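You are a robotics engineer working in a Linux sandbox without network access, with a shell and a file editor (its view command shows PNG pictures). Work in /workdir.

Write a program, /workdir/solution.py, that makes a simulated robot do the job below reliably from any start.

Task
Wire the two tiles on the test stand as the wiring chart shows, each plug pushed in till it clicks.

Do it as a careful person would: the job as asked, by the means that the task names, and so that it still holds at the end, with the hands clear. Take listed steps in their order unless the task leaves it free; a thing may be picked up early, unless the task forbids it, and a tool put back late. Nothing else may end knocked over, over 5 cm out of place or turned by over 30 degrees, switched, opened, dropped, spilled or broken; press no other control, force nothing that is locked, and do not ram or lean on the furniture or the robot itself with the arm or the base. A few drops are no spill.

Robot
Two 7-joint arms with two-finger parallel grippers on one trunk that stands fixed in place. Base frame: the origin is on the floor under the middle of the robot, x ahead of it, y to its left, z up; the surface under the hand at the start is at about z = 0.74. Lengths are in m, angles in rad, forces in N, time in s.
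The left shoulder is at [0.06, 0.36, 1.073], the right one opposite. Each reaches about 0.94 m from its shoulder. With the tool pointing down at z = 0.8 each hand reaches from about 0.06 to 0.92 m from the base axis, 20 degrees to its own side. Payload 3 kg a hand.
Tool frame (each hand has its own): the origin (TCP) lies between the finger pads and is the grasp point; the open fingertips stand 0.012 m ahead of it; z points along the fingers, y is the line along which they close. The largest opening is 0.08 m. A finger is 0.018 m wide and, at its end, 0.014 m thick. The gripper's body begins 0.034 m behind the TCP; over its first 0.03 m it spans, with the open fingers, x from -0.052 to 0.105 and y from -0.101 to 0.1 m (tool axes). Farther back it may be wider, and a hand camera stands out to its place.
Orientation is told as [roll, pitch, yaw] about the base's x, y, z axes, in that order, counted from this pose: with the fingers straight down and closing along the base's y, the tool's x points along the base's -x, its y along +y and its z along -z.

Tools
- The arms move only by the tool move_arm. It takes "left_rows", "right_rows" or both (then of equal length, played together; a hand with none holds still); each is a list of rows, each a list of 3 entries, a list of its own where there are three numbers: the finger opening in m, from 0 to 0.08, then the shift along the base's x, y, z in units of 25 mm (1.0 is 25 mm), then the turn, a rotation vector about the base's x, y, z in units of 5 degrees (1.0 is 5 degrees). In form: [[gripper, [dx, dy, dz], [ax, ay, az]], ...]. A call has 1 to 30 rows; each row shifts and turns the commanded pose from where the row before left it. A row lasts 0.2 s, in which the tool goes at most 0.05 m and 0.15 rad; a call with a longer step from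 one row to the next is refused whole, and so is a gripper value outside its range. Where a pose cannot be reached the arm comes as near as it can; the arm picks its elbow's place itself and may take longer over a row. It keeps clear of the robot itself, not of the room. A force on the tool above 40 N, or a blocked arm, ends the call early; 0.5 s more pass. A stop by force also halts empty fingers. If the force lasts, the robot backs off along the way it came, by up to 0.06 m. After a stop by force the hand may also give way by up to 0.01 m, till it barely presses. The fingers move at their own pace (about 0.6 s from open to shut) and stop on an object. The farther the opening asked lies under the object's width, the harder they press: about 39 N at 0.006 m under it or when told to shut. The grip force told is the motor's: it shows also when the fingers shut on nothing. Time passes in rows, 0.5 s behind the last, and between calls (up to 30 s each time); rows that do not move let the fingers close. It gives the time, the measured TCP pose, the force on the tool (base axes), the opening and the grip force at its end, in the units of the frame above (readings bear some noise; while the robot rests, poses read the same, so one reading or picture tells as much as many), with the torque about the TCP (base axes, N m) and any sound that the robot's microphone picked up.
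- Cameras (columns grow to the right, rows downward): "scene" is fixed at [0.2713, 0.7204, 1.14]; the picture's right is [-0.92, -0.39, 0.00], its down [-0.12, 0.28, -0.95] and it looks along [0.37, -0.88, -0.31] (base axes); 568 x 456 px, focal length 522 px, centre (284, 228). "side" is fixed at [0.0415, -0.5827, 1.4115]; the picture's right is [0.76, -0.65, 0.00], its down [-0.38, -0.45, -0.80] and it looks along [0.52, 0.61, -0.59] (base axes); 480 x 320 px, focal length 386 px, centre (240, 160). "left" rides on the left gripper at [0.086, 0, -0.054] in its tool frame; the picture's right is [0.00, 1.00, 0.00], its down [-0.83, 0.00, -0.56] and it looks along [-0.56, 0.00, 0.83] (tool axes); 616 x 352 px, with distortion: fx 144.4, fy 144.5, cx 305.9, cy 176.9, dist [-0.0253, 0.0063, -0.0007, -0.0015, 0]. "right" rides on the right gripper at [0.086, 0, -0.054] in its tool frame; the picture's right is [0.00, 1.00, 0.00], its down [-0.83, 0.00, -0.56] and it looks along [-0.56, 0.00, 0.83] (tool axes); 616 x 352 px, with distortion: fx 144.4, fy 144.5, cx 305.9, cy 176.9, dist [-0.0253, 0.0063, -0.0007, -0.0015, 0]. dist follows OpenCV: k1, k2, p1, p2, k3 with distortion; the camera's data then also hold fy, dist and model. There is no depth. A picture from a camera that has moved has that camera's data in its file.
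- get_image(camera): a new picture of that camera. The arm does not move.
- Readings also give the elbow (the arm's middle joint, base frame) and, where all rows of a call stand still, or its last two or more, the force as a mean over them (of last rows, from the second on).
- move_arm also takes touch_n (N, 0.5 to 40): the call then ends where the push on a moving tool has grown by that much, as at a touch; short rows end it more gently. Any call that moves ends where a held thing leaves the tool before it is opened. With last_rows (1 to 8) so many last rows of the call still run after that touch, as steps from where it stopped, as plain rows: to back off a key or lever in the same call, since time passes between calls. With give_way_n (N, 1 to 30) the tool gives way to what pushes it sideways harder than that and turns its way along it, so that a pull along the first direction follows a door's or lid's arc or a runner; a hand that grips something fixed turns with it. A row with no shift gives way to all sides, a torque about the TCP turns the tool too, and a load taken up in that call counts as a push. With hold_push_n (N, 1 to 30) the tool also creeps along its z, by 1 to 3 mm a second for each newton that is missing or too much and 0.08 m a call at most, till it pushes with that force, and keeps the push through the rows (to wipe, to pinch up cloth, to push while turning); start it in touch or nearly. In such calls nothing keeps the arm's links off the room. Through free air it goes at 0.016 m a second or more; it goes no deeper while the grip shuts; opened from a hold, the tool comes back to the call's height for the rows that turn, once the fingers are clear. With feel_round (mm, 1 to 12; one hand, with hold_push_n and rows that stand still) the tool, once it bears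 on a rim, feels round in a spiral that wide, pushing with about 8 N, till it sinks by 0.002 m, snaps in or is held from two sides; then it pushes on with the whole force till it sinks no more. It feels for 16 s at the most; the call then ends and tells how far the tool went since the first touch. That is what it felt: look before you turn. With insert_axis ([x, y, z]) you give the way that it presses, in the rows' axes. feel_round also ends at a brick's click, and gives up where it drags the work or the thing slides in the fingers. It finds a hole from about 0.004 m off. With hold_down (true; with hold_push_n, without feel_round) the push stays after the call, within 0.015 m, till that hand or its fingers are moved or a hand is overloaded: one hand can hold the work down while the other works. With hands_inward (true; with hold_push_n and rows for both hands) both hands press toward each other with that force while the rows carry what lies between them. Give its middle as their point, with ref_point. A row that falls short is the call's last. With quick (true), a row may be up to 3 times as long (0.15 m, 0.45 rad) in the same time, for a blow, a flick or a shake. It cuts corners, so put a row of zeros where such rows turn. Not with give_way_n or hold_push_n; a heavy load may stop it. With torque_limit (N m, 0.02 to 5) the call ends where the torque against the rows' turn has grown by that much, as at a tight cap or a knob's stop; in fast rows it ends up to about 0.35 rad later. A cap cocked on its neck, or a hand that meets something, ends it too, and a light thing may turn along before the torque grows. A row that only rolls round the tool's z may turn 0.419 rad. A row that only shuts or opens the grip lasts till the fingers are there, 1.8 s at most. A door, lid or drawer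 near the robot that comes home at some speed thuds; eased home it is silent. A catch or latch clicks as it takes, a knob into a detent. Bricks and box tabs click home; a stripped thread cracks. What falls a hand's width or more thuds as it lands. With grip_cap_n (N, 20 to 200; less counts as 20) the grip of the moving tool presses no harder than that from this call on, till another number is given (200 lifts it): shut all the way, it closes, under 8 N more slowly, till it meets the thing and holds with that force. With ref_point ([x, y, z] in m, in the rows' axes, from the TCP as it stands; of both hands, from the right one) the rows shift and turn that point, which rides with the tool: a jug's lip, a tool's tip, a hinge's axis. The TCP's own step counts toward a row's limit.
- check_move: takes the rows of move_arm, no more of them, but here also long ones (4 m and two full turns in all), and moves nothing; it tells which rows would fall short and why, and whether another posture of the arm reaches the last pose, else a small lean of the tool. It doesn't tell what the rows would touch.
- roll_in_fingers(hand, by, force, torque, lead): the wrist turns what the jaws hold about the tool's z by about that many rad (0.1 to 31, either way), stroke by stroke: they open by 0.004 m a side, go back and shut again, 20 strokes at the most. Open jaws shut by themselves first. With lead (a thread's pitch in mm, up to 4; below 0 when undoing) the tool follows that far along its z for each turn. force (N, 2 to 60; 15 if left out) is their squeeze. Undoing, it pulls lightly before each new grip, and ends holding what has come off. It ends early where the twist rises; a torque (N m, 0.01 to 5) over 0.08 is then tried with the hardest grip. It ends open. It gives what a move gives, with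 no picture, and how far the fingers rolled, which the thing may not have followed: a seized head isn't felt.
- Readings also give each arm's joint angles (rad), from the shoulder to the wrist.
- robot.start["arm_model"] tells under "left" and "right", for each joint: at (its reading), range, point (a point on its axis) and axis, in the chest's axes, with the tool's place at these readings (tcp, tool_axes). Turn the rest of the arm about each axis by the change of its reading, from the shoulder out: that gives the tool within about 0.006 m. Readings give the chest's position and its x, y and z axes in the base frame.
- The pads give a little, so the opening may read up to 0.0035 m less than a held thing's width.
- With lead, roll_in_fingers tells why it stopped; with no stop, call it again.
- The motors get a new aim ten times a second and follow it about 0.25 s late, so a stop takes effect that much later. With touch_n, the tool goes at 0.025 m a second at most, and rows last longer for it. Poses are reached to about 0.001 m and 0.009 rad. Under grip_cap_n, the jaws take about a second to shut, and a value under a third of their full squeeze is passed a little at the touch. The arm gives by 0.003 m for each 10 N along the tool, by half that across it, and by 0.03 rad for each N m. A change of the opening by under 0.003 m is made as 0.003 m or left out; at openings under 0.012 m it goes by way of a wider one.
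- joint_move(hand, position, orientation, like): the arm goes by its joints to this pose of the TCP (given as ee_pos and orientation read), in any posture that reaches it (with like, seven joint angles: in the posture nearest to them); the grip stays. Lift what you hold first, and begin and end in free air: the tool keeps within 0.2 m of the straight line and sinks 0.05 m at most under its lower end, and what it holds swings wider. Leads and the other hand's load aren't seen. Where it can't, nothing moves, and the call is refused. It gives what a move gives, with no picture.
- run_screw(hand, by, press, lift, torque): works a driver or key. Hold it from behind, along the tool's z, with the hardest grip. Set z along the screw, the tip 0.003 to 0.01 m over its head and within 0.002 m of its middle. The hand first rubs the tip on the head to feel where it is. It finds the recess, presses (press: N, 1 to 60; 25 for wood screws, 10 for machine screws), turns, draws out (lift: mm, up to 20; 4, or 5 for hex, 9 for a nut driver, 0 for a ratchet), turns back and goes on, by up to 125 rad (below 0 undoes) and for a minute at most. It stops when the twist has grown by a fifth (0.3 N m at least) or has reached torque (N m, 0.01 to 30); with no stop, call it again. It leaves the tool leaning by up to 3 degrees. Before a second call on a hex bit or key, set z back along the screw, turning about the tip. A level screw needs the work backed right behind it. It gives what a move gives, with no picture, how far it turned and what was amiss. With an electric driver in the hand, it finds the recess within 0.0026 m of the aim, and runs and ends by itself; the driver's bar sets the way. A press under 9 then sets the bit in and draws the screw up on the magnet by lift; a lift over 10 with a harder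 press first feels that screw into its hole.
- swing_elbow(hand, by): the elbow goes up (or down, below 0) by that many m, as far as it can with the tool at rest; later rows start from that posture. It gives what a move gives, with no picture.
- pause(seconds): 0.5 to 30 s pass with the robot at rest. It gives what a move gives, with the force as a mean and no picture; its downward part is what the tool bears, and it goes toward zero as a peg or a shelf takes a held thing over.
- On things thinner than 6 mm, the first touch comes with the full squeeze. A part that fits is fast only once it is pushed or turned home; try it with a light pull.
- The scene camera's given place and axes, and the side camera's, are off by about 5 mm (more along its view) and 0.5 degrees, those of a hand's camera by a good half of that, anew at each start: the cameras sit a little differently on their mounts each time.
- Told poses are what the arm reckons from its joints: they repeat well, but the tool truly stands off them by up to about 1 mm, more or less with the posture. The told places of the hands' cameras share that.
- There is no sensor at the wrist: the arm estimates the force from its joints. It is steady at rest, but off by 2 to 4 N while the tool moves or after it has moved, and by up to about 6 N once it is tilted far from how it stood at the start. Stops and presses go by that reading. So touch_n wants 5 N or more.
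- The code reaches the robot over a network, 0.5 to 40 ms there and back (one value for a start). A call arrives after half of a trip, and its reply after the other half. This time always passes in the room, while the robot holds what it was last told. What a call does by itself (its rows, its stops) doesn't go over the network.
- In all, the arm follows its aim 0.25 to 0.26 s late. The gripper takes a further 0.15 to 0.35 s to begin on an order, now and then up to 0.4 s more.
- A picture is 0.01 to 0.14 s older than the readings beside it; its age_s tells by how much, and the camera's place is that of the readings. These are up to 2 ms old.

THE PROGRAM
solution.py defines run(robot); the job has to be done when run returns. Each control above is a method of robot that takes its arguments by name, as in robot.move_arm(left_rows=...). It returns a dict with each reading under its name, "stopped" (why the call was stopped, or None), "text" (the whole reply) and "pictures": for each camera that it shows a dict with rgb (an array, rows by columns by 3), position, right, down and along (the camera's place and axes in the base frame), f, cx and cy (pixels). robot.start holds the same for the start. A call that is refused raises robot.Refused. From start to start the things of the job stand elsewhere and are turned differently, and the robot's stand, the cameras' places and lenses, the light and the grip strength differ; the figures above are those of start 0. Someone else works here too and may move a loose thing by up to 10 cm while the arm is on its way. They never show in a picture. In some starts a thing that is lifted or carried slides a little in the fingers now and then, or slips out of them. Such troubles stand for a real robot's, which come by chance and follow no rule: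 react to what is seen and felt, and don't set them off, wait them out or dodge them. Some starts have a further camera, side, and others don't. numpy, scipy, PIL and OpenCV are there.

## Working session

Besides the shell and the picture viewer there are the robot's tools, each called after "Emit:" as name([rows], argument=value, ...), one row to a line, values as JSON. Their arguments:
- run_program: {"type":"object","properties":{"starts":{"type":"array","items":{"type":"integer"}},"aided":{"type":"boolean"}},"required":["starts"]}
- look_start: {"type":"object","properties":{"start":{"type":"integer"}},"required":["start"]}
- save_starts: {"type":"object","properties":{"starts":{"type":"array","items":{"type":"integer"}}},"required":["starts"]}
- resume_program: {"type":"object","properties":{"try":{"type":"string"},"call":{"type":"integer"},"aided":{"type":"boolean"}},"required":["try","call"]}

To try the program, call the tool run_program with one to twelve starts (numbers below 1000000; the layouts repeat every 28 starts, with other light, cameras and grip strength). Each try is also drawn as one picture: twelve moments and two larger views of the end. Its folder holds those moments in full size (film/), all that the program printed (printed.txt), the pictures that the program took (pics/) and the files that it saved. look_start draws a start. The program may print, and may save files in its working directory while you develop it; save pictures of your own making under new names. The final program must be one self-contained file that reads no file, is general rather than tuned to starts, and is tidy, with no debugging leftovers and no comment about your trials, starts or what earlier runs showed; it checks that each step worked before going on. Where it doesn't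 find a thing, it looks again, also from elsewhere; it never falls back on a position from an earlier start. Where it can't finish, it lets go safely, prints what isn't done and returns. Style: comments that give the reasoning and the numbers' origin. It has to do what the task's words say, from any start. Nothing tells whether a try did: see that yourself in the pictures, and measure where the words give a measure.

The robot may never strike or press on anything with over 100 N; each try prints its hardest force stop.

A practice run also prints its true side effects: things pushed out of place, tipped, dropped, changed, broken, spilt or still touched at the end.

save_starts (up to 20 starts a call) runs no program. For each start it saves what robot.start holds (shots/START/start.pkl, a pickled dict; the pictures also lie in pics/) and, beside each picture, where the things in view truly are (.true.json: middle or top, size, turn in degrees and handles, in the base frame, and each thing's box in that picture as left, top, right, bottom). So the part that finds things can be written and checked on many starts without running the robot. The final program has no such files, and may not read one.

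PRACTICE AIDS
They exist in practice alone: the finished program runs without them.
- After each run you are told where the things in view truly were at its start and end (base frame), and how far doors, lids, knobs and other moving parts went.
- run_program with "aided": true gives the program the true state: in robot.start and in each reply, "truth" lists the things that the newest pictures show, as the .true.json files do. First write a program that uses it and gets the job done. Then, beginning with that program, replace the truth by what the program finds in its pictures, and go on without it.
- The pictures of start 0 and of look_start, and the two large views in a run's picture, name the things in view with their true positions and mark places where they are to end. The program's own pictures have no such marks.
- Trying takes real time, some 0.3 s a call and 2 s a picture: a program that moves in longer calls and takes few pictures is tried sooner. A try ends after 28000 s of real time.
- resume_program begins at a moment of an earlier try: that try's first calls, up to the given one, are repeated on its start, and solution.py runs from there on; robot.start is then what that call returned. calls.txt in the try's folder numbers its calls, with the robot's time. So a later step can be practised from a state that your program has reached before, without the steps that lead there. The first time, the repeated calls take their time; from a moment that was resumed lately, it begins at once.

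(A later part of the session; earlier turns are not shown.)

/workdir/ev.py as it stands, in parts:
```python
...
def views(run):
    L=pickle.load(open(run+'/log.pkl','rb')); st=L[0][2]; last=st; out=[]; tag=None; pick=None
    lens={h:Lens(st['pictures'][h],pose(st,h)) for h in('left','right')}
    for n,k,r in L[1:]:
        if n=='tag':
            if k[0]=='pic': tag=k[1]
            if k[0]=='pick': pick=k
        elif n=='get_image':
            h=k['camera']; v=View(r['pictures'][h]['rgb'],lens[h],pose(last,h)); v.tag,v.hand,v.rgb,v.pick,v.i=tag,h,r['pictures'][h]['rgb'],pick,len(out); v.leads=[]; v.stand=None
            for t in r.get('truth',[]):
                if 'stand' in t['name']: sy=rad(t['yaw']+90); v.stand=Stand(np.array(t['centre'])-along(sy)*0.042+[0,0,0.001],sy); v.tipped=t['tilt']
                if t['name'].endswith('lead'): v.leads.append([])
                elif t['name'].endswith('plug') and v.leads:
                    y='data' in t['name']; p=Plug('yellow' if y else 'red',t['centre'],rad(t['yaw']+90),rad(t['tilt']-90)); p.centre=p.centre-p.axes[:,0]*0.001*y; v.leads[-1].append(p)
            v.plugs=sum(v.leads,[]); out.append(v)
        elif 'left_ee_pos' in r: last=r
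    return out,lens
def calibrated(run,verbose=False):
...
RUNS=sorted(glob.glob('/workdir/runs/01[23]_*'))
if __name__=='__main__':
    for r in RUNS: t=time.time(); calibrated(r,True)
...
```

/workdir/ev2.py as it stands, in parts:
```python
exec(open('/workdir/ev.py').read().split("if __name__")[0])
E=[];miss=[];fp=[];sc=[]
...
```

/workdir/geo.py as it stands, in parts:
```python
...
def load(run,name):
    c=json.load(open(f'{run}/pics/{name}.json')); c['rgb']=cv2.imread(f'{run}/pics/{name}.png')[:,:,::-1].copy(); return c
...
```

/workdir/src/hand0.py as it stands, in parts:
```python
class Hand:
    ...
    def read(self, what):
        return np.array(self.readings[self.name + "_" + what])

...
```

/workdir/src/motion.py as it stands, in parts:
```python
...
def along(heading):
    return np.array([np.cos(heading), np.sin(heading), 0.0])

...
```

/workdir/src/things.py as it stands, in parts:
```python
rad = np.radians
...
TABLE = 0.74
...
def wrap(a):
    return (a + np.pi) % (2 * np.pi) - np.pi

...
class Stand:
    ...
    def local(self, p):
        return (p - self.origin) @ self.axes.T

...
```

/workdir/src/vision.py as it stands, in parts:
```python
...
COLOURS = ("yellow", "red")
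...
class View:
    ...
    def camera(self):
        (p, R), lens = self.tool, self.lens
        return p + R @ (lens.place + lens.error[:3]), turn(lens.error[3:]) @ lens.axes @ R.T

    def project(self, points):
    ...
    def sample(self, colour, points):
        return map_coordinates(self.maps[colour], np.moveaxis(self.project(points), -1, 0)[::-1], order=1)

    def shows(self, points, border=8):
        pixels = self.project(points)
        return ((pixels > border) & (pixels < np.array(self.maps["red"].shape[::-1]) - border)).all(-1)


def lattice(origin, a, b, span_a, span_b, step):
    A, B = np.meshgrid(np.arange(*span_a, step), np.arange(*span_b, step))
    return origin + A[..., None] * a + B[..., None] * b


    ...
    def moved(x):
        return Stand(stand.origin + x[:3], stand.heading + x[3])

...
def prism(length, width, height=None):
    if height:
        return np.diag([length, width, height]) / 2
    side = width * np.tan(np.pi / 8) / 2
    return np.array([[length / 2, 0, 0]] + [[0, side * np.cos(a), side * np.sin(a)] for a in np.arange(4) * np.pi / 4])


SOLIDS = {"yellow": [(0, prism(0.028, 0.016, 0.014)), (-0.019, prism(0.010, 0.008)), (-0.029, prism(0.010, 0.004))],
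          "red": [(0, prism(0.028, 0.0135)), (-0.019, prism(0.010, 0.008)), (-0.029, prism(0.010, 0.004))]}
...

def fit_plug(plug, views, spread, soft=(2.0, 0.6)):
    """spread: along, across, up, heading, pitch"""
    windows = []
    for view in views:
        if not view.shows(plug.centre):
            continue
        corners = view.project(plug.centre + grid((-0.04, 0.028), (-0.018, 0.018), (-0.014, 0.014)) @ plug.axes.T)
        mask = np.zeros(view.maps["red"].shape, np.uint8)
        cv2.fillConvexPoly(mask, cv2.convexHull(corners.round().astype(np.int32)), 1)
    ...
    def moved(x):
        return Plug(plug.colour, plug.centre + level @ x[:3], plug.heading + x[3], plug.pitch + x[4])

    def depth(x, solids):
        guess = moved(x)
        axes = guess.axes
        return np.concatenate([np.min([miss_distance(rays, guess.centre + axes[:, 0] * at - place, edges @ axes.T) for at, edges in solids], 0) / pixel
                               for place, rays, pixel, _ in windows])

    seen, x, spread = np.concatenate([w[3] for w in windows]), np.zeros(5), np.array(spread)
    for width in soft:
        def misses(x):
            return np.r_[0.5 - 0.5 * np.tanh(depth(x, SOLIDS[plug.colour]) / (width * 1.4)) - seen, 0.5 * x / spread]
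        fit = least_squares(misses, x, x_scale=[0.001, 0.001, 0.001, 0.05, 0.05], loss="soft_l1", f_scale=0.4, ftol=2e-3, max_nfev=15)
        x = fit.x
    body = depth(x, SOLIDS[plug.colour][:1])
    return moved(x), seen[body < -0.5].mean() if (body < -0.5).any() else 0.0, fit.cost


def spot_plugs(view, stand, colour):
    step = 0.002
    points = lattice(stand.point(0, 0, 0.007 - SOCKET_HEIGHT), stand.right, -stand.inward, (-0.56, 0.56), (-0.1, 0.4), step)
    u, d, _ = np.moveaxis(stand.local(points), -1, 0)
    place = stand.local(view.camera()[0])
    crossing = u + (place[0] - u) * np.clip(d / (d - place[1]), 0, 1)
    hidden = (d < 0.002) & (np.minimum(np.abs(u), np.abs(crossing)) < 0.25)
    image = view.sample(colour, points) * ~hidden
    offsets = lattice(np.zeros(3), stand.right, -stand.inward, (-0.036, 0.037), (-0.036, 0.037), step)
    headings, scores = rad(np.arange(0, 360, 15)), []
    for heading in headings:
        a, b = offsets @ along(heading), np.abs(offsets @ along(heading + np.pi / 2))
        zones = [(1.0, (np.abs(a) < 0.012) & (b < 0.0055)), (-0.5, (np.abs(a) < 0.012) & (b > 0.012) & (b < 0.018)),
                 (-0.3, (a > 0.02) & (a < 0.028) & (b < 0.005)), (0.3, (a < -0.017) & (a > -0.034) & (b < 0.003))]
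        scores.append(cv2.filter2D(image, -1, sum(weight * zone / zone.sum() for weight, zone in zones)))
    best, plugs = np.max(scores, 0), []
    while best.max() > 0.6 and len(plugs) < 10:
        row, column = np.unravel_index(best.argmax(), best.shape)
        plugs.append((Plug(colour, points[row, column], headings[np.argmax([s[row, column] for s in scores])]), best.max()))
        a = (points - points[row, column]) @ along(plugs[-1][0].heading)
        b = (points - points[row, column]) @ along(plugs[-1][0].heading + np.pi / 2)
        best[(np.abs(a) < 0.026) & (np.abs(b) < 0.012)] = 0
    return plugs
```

```bash
cd /workdir; sed -i 's/v.leads=\[\]; v.stand=None/v.leads=[]; v.stand=None; v.tipped=0/' ev.py; cat >> ev.py <<'EOF'
def crop(v,plugs,c,w=40,sc=4,extra=None):
    u,r=v.project(c).round().astype(int); im=cv2.copyMakeBorder(v.rgb[:,:,::-1],w*2,w*2,w*2,w*2,0)[max(0,r+w):r+3*w,max(0,u+w):u+3*w]
    im=cv2.resize(np.clip(im*1.4,0,255).astype(np.uint8),(2*w*sc,2*w*sc),interpolation=cv2.INTER_CUBIC)
    for p,col in plugs:
        for at,edges in SOLIDS[p.colour]:
            sg=np.array(np.meshgrid(*[[-1,1]]*len(edges))).reshape(len(edges),-1).T
            P=p.centre+p.axes[:,0]*at+sg@edges@p.axes.T
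            q=((v.project(P)-[u-w,r-w]+0.5)*sc-0.5).round().astype(np.int32); cv2.polylines(im,[cv2.convexHull(q)],True,col,1)
    cv2.putText(im,f'{v.tag} {v.i} {extra or ""}',(2,10),0,0.4,(255,255,255),1)
    return im
def sheet(ims,cols,name='/workdir/v/m.png'):
    H=max(i.shape[0] for i in ims);W=max(i.shape[1] for i in ims);M=np.zeros((-(-len(ims)//cols)*H,cols*W,3),np.uint8)
    for k,i in enumerate(ims): M[k//cols*H:k//cols*H+i.shape[0],k%cols*W:k%cols*W+i.shape[1]]=i
    cv2.imwrite(name,M)
EOF
python - <<'EOF'
s=open('/workdir/ev.py').read()
a=s.index("if __name__"); b=s.index("def crop")
open('/workdir/ev.py','w').write(s[:a]+s[b:])
EOF
cat > ev3.py <<'EOF'
exec(open('/workdir/ev.py').read())
ims=[]
V,S=calibrated(RUNS[0])
for k in (14,15,16,18,38,39,40,42):
    v=V[k]; P=v.tool[0]; t=min(v.plugs,key=lambda p:np.linalg.norm((p.centre-P)[:2])); ims.append(crop(v,[],t.centre,28,6))
v=V[38]; 
for v,i in((V[15],0),(V[39],0),(V[21],0),(V[45],0)):
    t=sorted(v.plugs,key=lambda p:np.linalg.norm(p.centre-v.camera()[0]))
    t=[p for p in t if v.shows(p.centre,20) and p.centre[2]<0.76][0]; ims.append(crop(v,[(t,(255,0,255))],t.centre,42,4))
sheet(ims,4)
EOF
python ev3.py
```

```text
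(no output)
```

View /workdir/v/m.png

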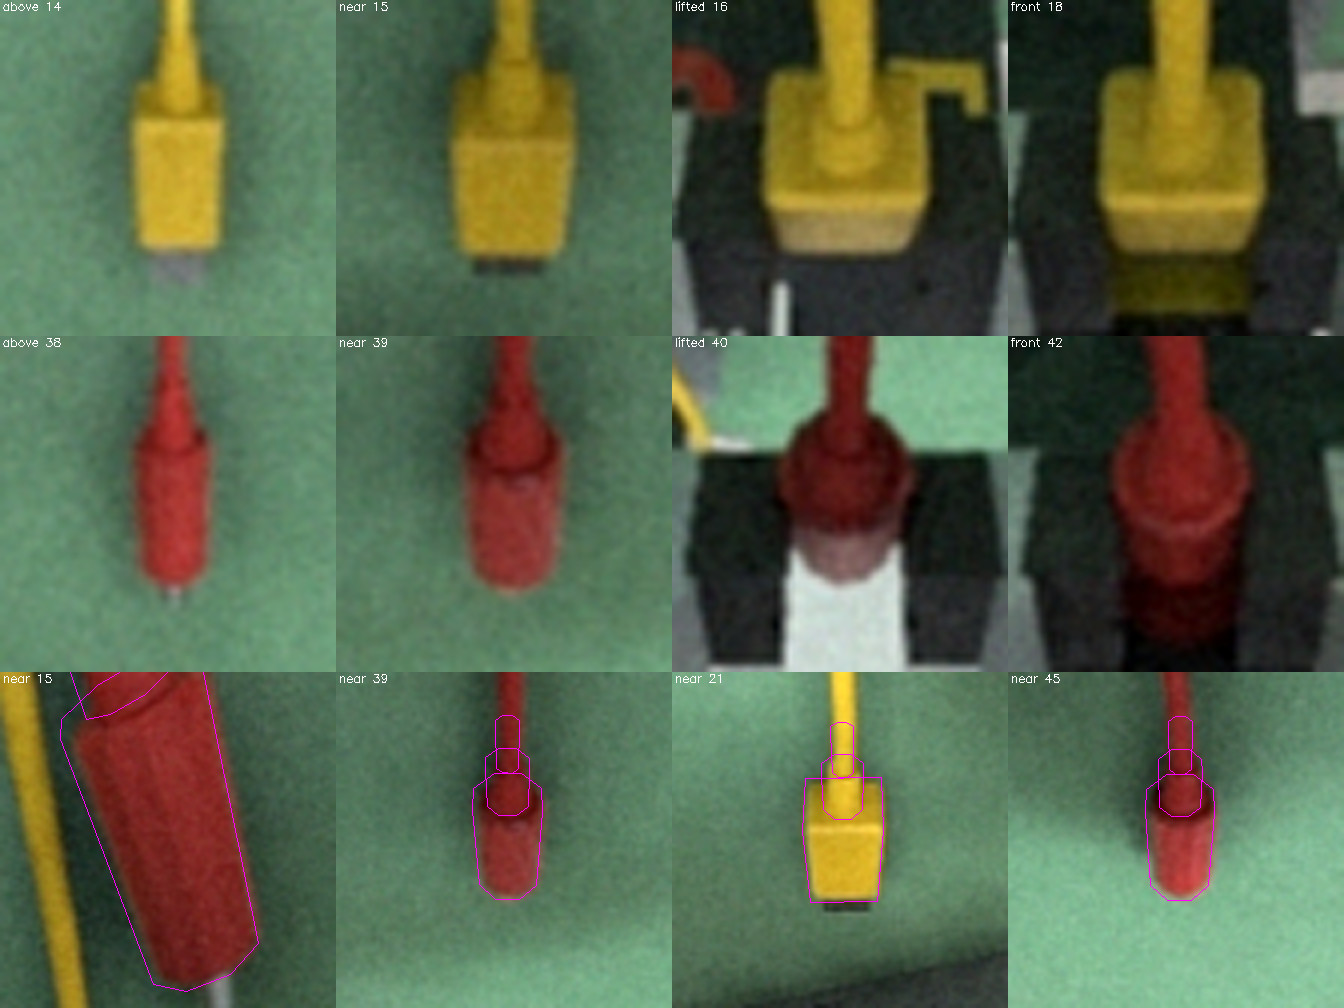

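```bash
cd /workdir; python - <<'EOF'
s=open('src/vision.py').read()
s=s.replace("prism(0.010, 0.008)","prism(0.010, 0.0065)")
a=s.index("    seen, x, spread ="); b=s.index("def spot_plugs")
s=s[:a]+'''    seen, spread = np.concatenate([w[3] for w in windows]), np.array(spread)
    x, free = np.zeros(5), spread > 0

    def misses(y, width):
        x[free] = y * spread[free]
        miss = 0.5 - 0.5 * np.tanh(depth(x, SOLIDS[plug.colour]) / width) - seen
        return np.r_[miss / np.sqrt(1 + (miss / 0.7) ** 2), 0.5 * y]

    y = np.zeros(free.sum())
    for width in soft:
        y = least_squares(misses, y, args=(width,), ftol=1e-3, max_nfev=15).x
    cost = (misses(y, width) ** 2).sum() - (seen ** 2 / (1 + (seen / 0.7) ** 2)).sum()
    body = depth(x, SOLIDS[plug.colour][:1]) < -0.5
    return moved(x), seen[body].mean() if body.any() else 0.0, cost / max(body.sum(), 1)


'''+s[b:]
s=s.replace("soft=(2.0, 0.6)","soft=(2.5, 0.8)")
s+='''

CORD = 0.30
STRIDE = 0.005


class Cords:
    """The cords of one colour in a view, as they appear on the table."""

    def __init__(self, view, colour):
        self.view, self.corner, self.step = view, view.camera()[0][:2] - (0.35, 0.6), 0.0015
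        points = lattice(np.r_[self.corner, TABLE + 0.002], along(0), along(np.pi / 2), (0, 0.8), (0, 1.2), self.step)
        own, other = (cv2.GaussianBlur(view.sample(c, points), (0, 0), 1) for c in sorted(COLOURS, key=lambda c: c != colour))
        self.doubt = np.minimum(np.clip(1 - own / 0.6, 0, 1), np.clip(1 - other, 0.5, 1))
        self.doubt[~view.shows(points, 2)] = 0.4

    def tail(self, plug):
        place = self.view.camera()[0]
        a, b = (place + (p - place) * (place[2] - TABLE - 0.002) / (place[2] - p[2]) for p in (plug.centre - plug.axes[:, 0] * s for s in (0.014, 0.024)))
        return complex(*b[:2]), np.angle(complex(*(b - a)[:2]))

    def follow(self, plug):
        start, heading = self.tail(plug)
        places, headings, costs, stages = np.array([start]), np.array([heading]), np.zeros(1), []
        bends = rad(np.array([-34, -22, -13, -6, 0, 6, 13, 22, 34]))
        for _ in range(int(CORD * 1.25 / STRIDE)):
            parents = np.repeat(np.arange(len(places)), len(bends))
            headings = (headings[:, None] + bends).ravel()
            places = places[parents] + STRIDE * np.exp(1j * headings)
            cells = np.array([places.imag - self.corner[1], places.real - self.corner[0]]) / self.step
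            costs = (costs[:, None] + 0.5 * (bends / bends[-2]) ** 2).ravel() + map_coordinates(self.doubt, cells, order=1, cval=1)
            order = np.argsort(costs)
            keys = np.array([cells[0] // 2, cells[1] // 2, headings % (2 * np.pi) // 0.25])[:, order].T @ [1e6, 1e2, 1]
            keep = order[np.sort(np.unique(keys, return_index=True)[1])[:250]]
            places, headings, costs = places[keep], headings[keep], costs[keep]
            stages.append((places, headings, costs, parents[keep]))
        return stages

    def join(self, stages, plug, slack):
        end, heading = self.tail(plug)
        best = (np.inf, 0, 0)
        for k, (places, headings, costs, _) in enumerate(stages):
            total = costs + np.abs(places - end) / 0.002 + (wrap(headings - heading - np.pi) / 0.4) ** 2 + (((k + 1) * STRIDE - CORD) / slack) ** 2
            best = min(best, (total.min(), k, total.argmin()))
        cost, k, i = best
        path = []
        for places, _, _, parents in stages[k::-1]:
            path.append([places[i].real, places[i].imag, TABLE + 0.002])
            i = parents[i]
        return cost, np.array(path[::-1])
'''
open('src/vision.py','w').write(s)
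EOF
cat > ev4.py <<'EOF'
exec(open('/workdir/ev.py').read())
import os
def cache(r):
    f='/workdir/v/'+os.path.basename(r)+'.cal'
    V,lens=views(r)
    if not os.path.exists(f):
        V,S=calibrated(r); pickle.dump(({h:(s.origin,s.heading) for h,s in S.items()},{v.hand:v.lens.error for v in V}),open(f,'wb'))
    S,E=pickle.load(open(f,'rb'))
    for v in V: v.lens.error=E[v.hand]
    return V,{h:Stand(*s) for h,s in S.items()}
if __name__=='__main__':
  R=[]
  for r in RUNS:
    V,S=cache(r); st=S['left']
    for v in V:
        if v.tag!='over' or v.tipped: continue
        for c in COLOURS:
            C=Cords(v,c); Ls=[l for l in v.leads if len(l)==2 and l[0].colour==c and abs(l[0].centre[1]+l[1].centre[1]-2*v.camera()[0][1])<0.6]
            for l in Ls:
                seat=[p.centre[2]>0.795 for p in l]
                if all(seat): continue
                a,b=l if seat[0] else l[::-1]
                sg=C.follow(a); cost,path=C.join(sg,b,0.04)
                oth=min([C.join(sg,p,0.04)[0] for p in v.plugs if p.colour==c and p not in l and p.centre[2]<0.795]+[99])
                R.append((any(seat),cost,len(path)*STRIDE,oth,oth-cost))
                if oth-cost<8 or cost>25: print(r[-10:],v.i,c,any(seat),np.array(R[-1][1:]),st.local(a.centre)*1e3,st.local(b.centre)*1e3)
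  R=np.array(R,float); np.set_printoptions(precision=3)
  for s in(0,1):
    for q in(0,10,50,90,100): print(s,q,np.percentile(R[R[:,0]==s][:,1:],q,0))
EOF
time python ev4.py
```

```text
012_start1 13 yellow False [2.8 0.3 7.5 4.7] [ 58.2 175.  -53.5] [-32.7 143.4 -53.5]
012_start1 13 yellow False [3.1 0.3 9.2 6.1] [126.  136.5 -53.5] [ 37.7  99.2 -53.5]
012_start1 19 yellow True [ 5.5  0.4 11.7  6.2] [ 0.7 13.4  1.5] [-34.9 134.  -53.5]
012_start1 19 yellow False [3.  0.3 4.  1. ] [126.  136.5 -53.5] [ 37.7  99.2 -53.5]
012_start1 25 red False [27.2  0.3 99.  71.8] [-222.2   86.3  -53.5] [-301.7   33.8  -53.5]
012_start1 37 red False [25.1  0.3 99.  73.9] [-222.2   86.3  -53.5] [-301.7   33.8  -53.5]
013_start2 19 yellow True [ 4.6  0.4 12.4  7.8] [ 1.7 13.8 -1. ] [-113.6   56.6  -56. ]
013_start4 19 yellow True [ 6.1  0.4 13.2  7.1] [ 0.4 14.6  0.6] [-114.4   83.6  -54.4]
013_start4 37 red False [31.   0.3 99.  68. ] [-290.    33.8  -54.4] [-376.3   -7.7  -54.4]
013_start4 55 red True [25.3  0.4 99.  73.7] [161.5   7.3   0.6] [256.1 150.9 -54.4]
013_start5 13 red False [37.8  0.3 99.  61.2] [-272.3   14.7  -54.4] [-368.4    8.6  -54.4]
013_start5 41 red False [45.2  0.3 99.  53.8] [-272.3   14.7  -54.4] [-368.4    8.6  -54.4]
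013_start5 47 red True [59.7  0.4 99.  39.3] [-42.2  15.1   0.6] [-263.2   20.5  -54.4]
013_start5 60 red True [53.8  0.4 99.  45.2] [-42.2  15.1   0.6] [-263.2   20.5  -54.4]
013_start5 61 red True [30.3  0.4 99.  68.7] [-42.2  15.1   0.6] [-263.2   20.5  -54.4]
013_start6 13 yellow False [3.3 0.3 4.  0.7] [134.7  64.5 -54.4] [ 38.   60.3 -54.4]
013_start6 13 yellow False [3.1 0.3 4.1 1. ] [191.2  55.  -54.4] [ 95.5  62.7 -54.4]
013_start6 19 yellow True [ 4.7  0.4  4.3 -0.4] [ 1.2 14.1  0.6] [131.2  61.7 -54.4]
013_start6 19 yellow False [2.7 0.3 3.5 0.8] [191.2  55.  -54.4] [ 95.5  62.7 -54.4]
013_start8 38 red True [26.   0.4 99.  73. ] [-159.7   13.9    0.3] [-310.6  178.8  -55.7]
0 0 [1.861 0.305 3.462 0.689]
0 10 [ 2.88   0.31  41.287 38.408]
0 50 [ 4.572  0.31  99.    89.04 ]
0 90 [18.07   0.315 99.    95.621]
0 100 [45.18   0.34  99.    97.139]
1 0 [ 3.583  0.325  4.265 -0.405]
1 10 [ 4.322  0.341 51.58  39.848]
1 50 [ 6.164  0.355 99.    87.714]
1 90 [23.641  0.375 99.    94.628]
1 100 [59.748  0.375 99.    95.417]
real	0m37.611s
user	0m36.791s
sys	0m0.735s
```

```bash
cd /workdir && ls -la . src runs && wc -l src/*.py && cat src/motion.py src/hand0.py
```

```text
.:
total 120
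drwxr-xr-x  8 agent agent  4096 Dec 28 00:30 .
drwxr-xr-x 22 root  root   4096 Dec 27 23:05 ..
-rw-r--r--  1 agent agent  5426 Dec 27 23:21 aided1.py
-rw-r--r--  1 agent agent  1542 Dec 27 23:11 base.py
-rw-r--r--  1 agent agent  3363 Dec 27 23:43 cal1.py
-rw-r--r--  1 agent agent   739 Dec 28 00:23 calls.py
-rw-r--r--  1 agent agent  3201 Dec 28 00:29 ev.py
-rw-r--r--  1 agent agent  1605 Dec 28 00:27 ev2.py
-rw-r--r--  1 agent agent   499 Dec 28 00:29 ev3.py
-rw-r--r--  1 agent agent  1433 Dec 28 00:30 ev4.py
-rw-r--r--  1 agent agent  1229 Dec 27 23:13 geo.py
-rw-r--r--  1 agent agent  1381 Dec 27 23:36 kin.py
-rw-r--r--  1 agent agent   749 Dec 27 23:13 mont.py
drwxr-xr-x  2 agent agent  4096 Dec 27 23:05 pics
drwxr-xr-x 28 agent agent  4096 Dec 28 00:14 runs
drwxr-xr-x 30 agent agent  4096 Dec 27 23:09 shots
-rw-r--r--  1 agent agent 18875 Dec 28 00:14 solution.py
drwxr-xr-x  2 agent agent  4096 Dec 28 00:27 src
drwxr-xr-x  3 agent agent  4096 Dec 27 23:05 start0
-rw-r--r--  1 agent agent   632 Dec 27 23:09 sum.py
-rw-r--r--  1 agent agent  1160 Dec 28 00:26 t_col.py
-rw-r--r--  1 agent agent  1066 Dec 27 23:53 t_kin.py
-rw-r--r--  1 agent agent   946 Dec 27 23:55 t_kin2.py
-rw-r--r--  1 agent agent   503 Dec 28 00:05 tags.py
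drwxr-xr-x  2 agent agent  4096 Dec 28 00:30 v

runs:
total 112
drwxr-xr-x 28 agent agent 4096 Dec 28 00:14 .
drwxr-xr-x  8 agent agent 4096 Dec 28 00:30 ..
drwxr-xr-x  4 agent agent 4096 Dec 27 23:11 003_start0
drwxr-xr-x  4 agent agent 4096 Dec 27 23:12 004_start0
drwxr-xr-x  4 agent agent 4096 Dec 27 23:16 005_start0
drwxr-xr-x  4 agent agent 4096 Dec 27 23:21 006_start0
drwxr-xr-x  4 agent agent 4096 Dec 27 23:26 007_start0
drwxr-xr-x  4 agent agent 4096 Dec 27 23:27 007_start2
drwxr-xr-x  4 agent agent 4096 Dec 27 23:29 007_start3
drwxr-xr-x  4 agent agent 4096 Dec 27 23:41 008_start0
drwxr-xr-x  4 agent agent 4096 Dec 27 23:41 008_start14
drwxr-xr-x  4 agent agent 4096 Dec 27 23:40 008_start2
drwxr-xr-x  4 agent agent 4096 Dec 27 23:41 008_start5
drwxr-xr-x  4 agent agent 4096 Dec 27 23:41 008_start8
drwxr-xr-x  4 agent agent 4096 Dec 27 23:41 008_start9
drwxr-xr-x  4 agent agent 4096 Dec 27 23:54 009_start2
drwxr-xr-x  3 agent agent 4096 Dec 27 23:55 010_start2
drwxr-xr-x  4 agent agent 4096 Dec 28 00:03 011_start2
drwxr-xr-x  4 agent agent 4096 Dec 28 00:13 012_start0
drwxr-xr-x  4 agent agent 4096 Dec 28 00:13 012_start1
drwxr-xr-x  4 agent agent 4096 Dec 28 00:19 013_start2
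drwxr-xr-x  4 agent agent 4096 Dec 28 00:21 013_start3
drwxr-xr-x  4 agent agent 4096 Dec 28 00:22 013_start4
drwxr-xr-x  4 agent agent 4096 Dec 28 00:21 013_start5
drwxr-xr-x  4 agent agent 4096 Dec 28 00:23 013_start6
drwxr-xr-x  4 agent agent 4096 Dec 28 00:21 013_start7
drwxr-xr-x  4 agent agent 4096 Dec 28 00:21 013_start8
drwxr-xr-x  4 agent agent 4096 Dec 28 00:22 013_start9

src:
total 64
drwxr-xr-x 2 agent agent  4096 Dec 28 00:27 .
drwxr-xr-x 8 agent agent  4096 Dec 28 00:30 ..
-rw-r--r-- 1 agent agent   639 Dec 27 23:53 dev.py
-rw-r--r-- 1 agent agent  3948 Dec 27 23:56 exp1.py
-rw-r--r-- 1 agent agent   904 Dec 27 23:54 exp2.py
-rw-r--r-- 1 agent agent  1753 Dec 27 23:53 hand0.py
-rw-r--r-- 1 agent agent 12511 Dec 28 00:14 job0.py
-rw-r--r-- 1 agent agent  3972 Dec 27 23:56 motion.py
-rw-r--r-- 1 agent agent  1750 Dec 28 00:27 things.py
-rw-r--r-- 1 agent agent 12478 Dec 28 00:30 vision.py
   17 src/dev.py
   47 src/exp1.py
   14 src/exp2.py
   44 src/hand0.py
  223 src/job0.py
   91 src/motion.py
   39 src/things.py
  253 src/vision.py
  728 total
import numpy as np, cv2, pickle
from scipy.spatial.transform import Rotation

UP = np.array([0.0, 0.0, 1.0])

def along(heading):
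    return np.array([np.cos(heading), np.sin(heading), 0.0])

def turn(vector):
    return cv2.Rodrigues(np.asarray(vector, float))[0]

def turn_between(a, b):
    return Rotation.from_matrix(b @ a.T).as_rotvec()

DOWN = np.diag([-1.0, 1.0, -1.0])

def leaning(heading, tilt):
    return turn(UP * heading) @ turn([0, -tilt, 0]) @ DOWN

def between(a, b, step, angle):
    shift, spin = b[0] - a[0], turn_between(a[1], b[1])
    n = int(max(1, np.ceil(np.linalg.norm(shift) / step), np.ceil(np.linalg.norm(spin) / angle)))
    return [(a[0] + shift * k / n, turn(spin * k / n) @ a[1]) for k in range(1, n + 1)]

class Chain:
    def __init__(self, start, name):
        model = start["arm_model"][name]
        self.side = 1 if name == "left" else -1
        self.origin = np.array(start["chest position"])
        self.at, self.range = np.array(model["at"]), np.array(model["range"])
        self.points, self.axes = np.array(model["point"]), np.array(model["axis"])
        self.axes /= np.linalg.norm(self.axes, axis=1)[:, None]
        self.tcp, self.tool = np.array(model["tcp"]), np.array(model["tool_axes"]).T
        self.shoulder = self.origin + self.points[0]

    def forward(self, q):
        R, t, points, axes = np.eye(3), self.origin, [], []
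        for point, axis, angle in zip(self.points, self.axes, q - self.at):
            points.append(R @ point + t)
            axes.append(R @ axis)
            R = R @ turn(axis * angle)
            t = points[-1] - R @ point
        return R @ self.tcp + t, R @ self.tool, np.array(points), np.array(axes)

    def solve(self, q, pose, swing=None, rounds=4):
        for _ in range(rounds):
            p, R, points, axes = self.forward(q)
            miss = np.r_[pose[0] - p, 0.3 * cv2.Rodrigues(pose[1] @ R.T)[0].ravel()]
            J, error = np.vstack([np.cross(axes, p - points).T, 0.3 * axes.T]), miss
            if swing is not None:
                out = np.cross(UP, points[4] - self.shoulder)
                out *= self.side / np.linalg.norm(out)
                row = np.cross(axes, points[3] - points) @ out * (np.arange(7) < 3)
                J = np.vstack([J, 0.1 * row])
                error = np.r_[miss, 0.1 * (swing - (points[3] - self.shoulder) @ out)]
            step = J.T @ np.linalg.solve(J @ J.T + 2e-5 * np.eye(len(J)), error)
            size = np.abs(step).max()
            q = np.clip(q + step * min(1.0, 0.3 / (size + 1e-9)), *self.range.T)
            if size < 2e-3:
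                break
        return q, np.linalg.norm(miss), points

    def posture(self, pose, swing):
        reach = pose[0] - self.shoulder
        azimuth = np.arctan2(reach[1], reach[0])
        heading = np.arctan2(-pose[1][1, 0], -pose[1][0, 0])
        q = np.array([-self.side * azimuth, 0.5, 0, 1.9, 0, 0.6, self.side * (heading - azimuth)])
        return self.solve(q, pose, swing, 40)

    def room(self, q, miss, points):
        """Least reserve"""
        joints = min((q - self.range[:, 0]).min(), (self.range[:, 1] - q).min())
        bend = q[3] - 0.55
        lane = 0.40 - max(self.side * points[3, 1], self.side * points[3:5, 1].mean())
        return min(joints - 0.1, bend, 4 * lane, 0.15) - 100 * max(0, miss - 0.003)

    def plan(self, poses):
        best = (-np.inf, None)
        path = [p for a, b in zip(poses, poses[1:]) for p in between(a, b, 0.04, 0.15)]
        for swing in (0, -0.05, 0.05, -0.1, 0.1, -0.16):
            first = state = self.posture(poses[0], swing)
            score = self.room(*state)
            for pose in path:
                if score <= best[0]:
                    break
                state = self.solve(state[0], pose)
                score = min(score, self.room(*state))
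            score -= 0.5 * abs(swing)
            if score > best[0]:
                best = (score, first[0])
        return best

class Hand:
    def __init__(self, robot, readings, name):
        self.robot, self.readings, self.name = robot, readings, name
        self.chain = Chain(robot.start, name)
        self.side = self.chain.side
        self.opening = 0.08

    def read(self, what):
        return np.array(self.readings[self.name + "_" + what])

    @property
    def pose(self):
        return self.read("ee_pos"), Rotation.from_euler("xyz", self.read("orientation")).as_matrix() @ DOWN

    def take(self, reply):
        self.readings.update(reply)
        return reply

    def play(self, steps, **options):
        rows = [[self.opening, (np.array(s) / 0.025).tolist(), (np.degrees(t) / 5).tolist()] for s, t in steps]
        for i in range(0, len(rows), 30):
            reply = self.take(self.robot.move_arm(**{self.name + "_rows": rows[i:i + 30]}, **options))
            if reply["stopped"]:
                break
        return reply

    def move(self, *poses, step=0.04, rest=0, **options):
        path = [self.pose]
        for pose in poses:
            path += between(path[-1], pose, step, 0.13)
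        steps = [(b[0] - a[0], turn_between(a[1], b[1])) for a, b in zip(path, path[1:])]
        return self.play(steps + [(np.zeros(3), np.zeros(3))] * rest, **options)

    def shift(self, by, step=0.04, **options):
        p, R = self.pose
        return self.move((p + by, R), step=step, **options)

    def still(self, n=2, **options):
        return self.play([(np.zeros(3), np.zeros(3))] * n, **options)

    def jump(self, pose, like):
        angles = Rotation.from_matrix(pose[1] @ DOWN).as_euler("xyz")
        return self.take(self.robot.joint_move(hand=self.name, position=pose[0].tolist(), orientation=angles.tolist(), like=like.tolist()))
```

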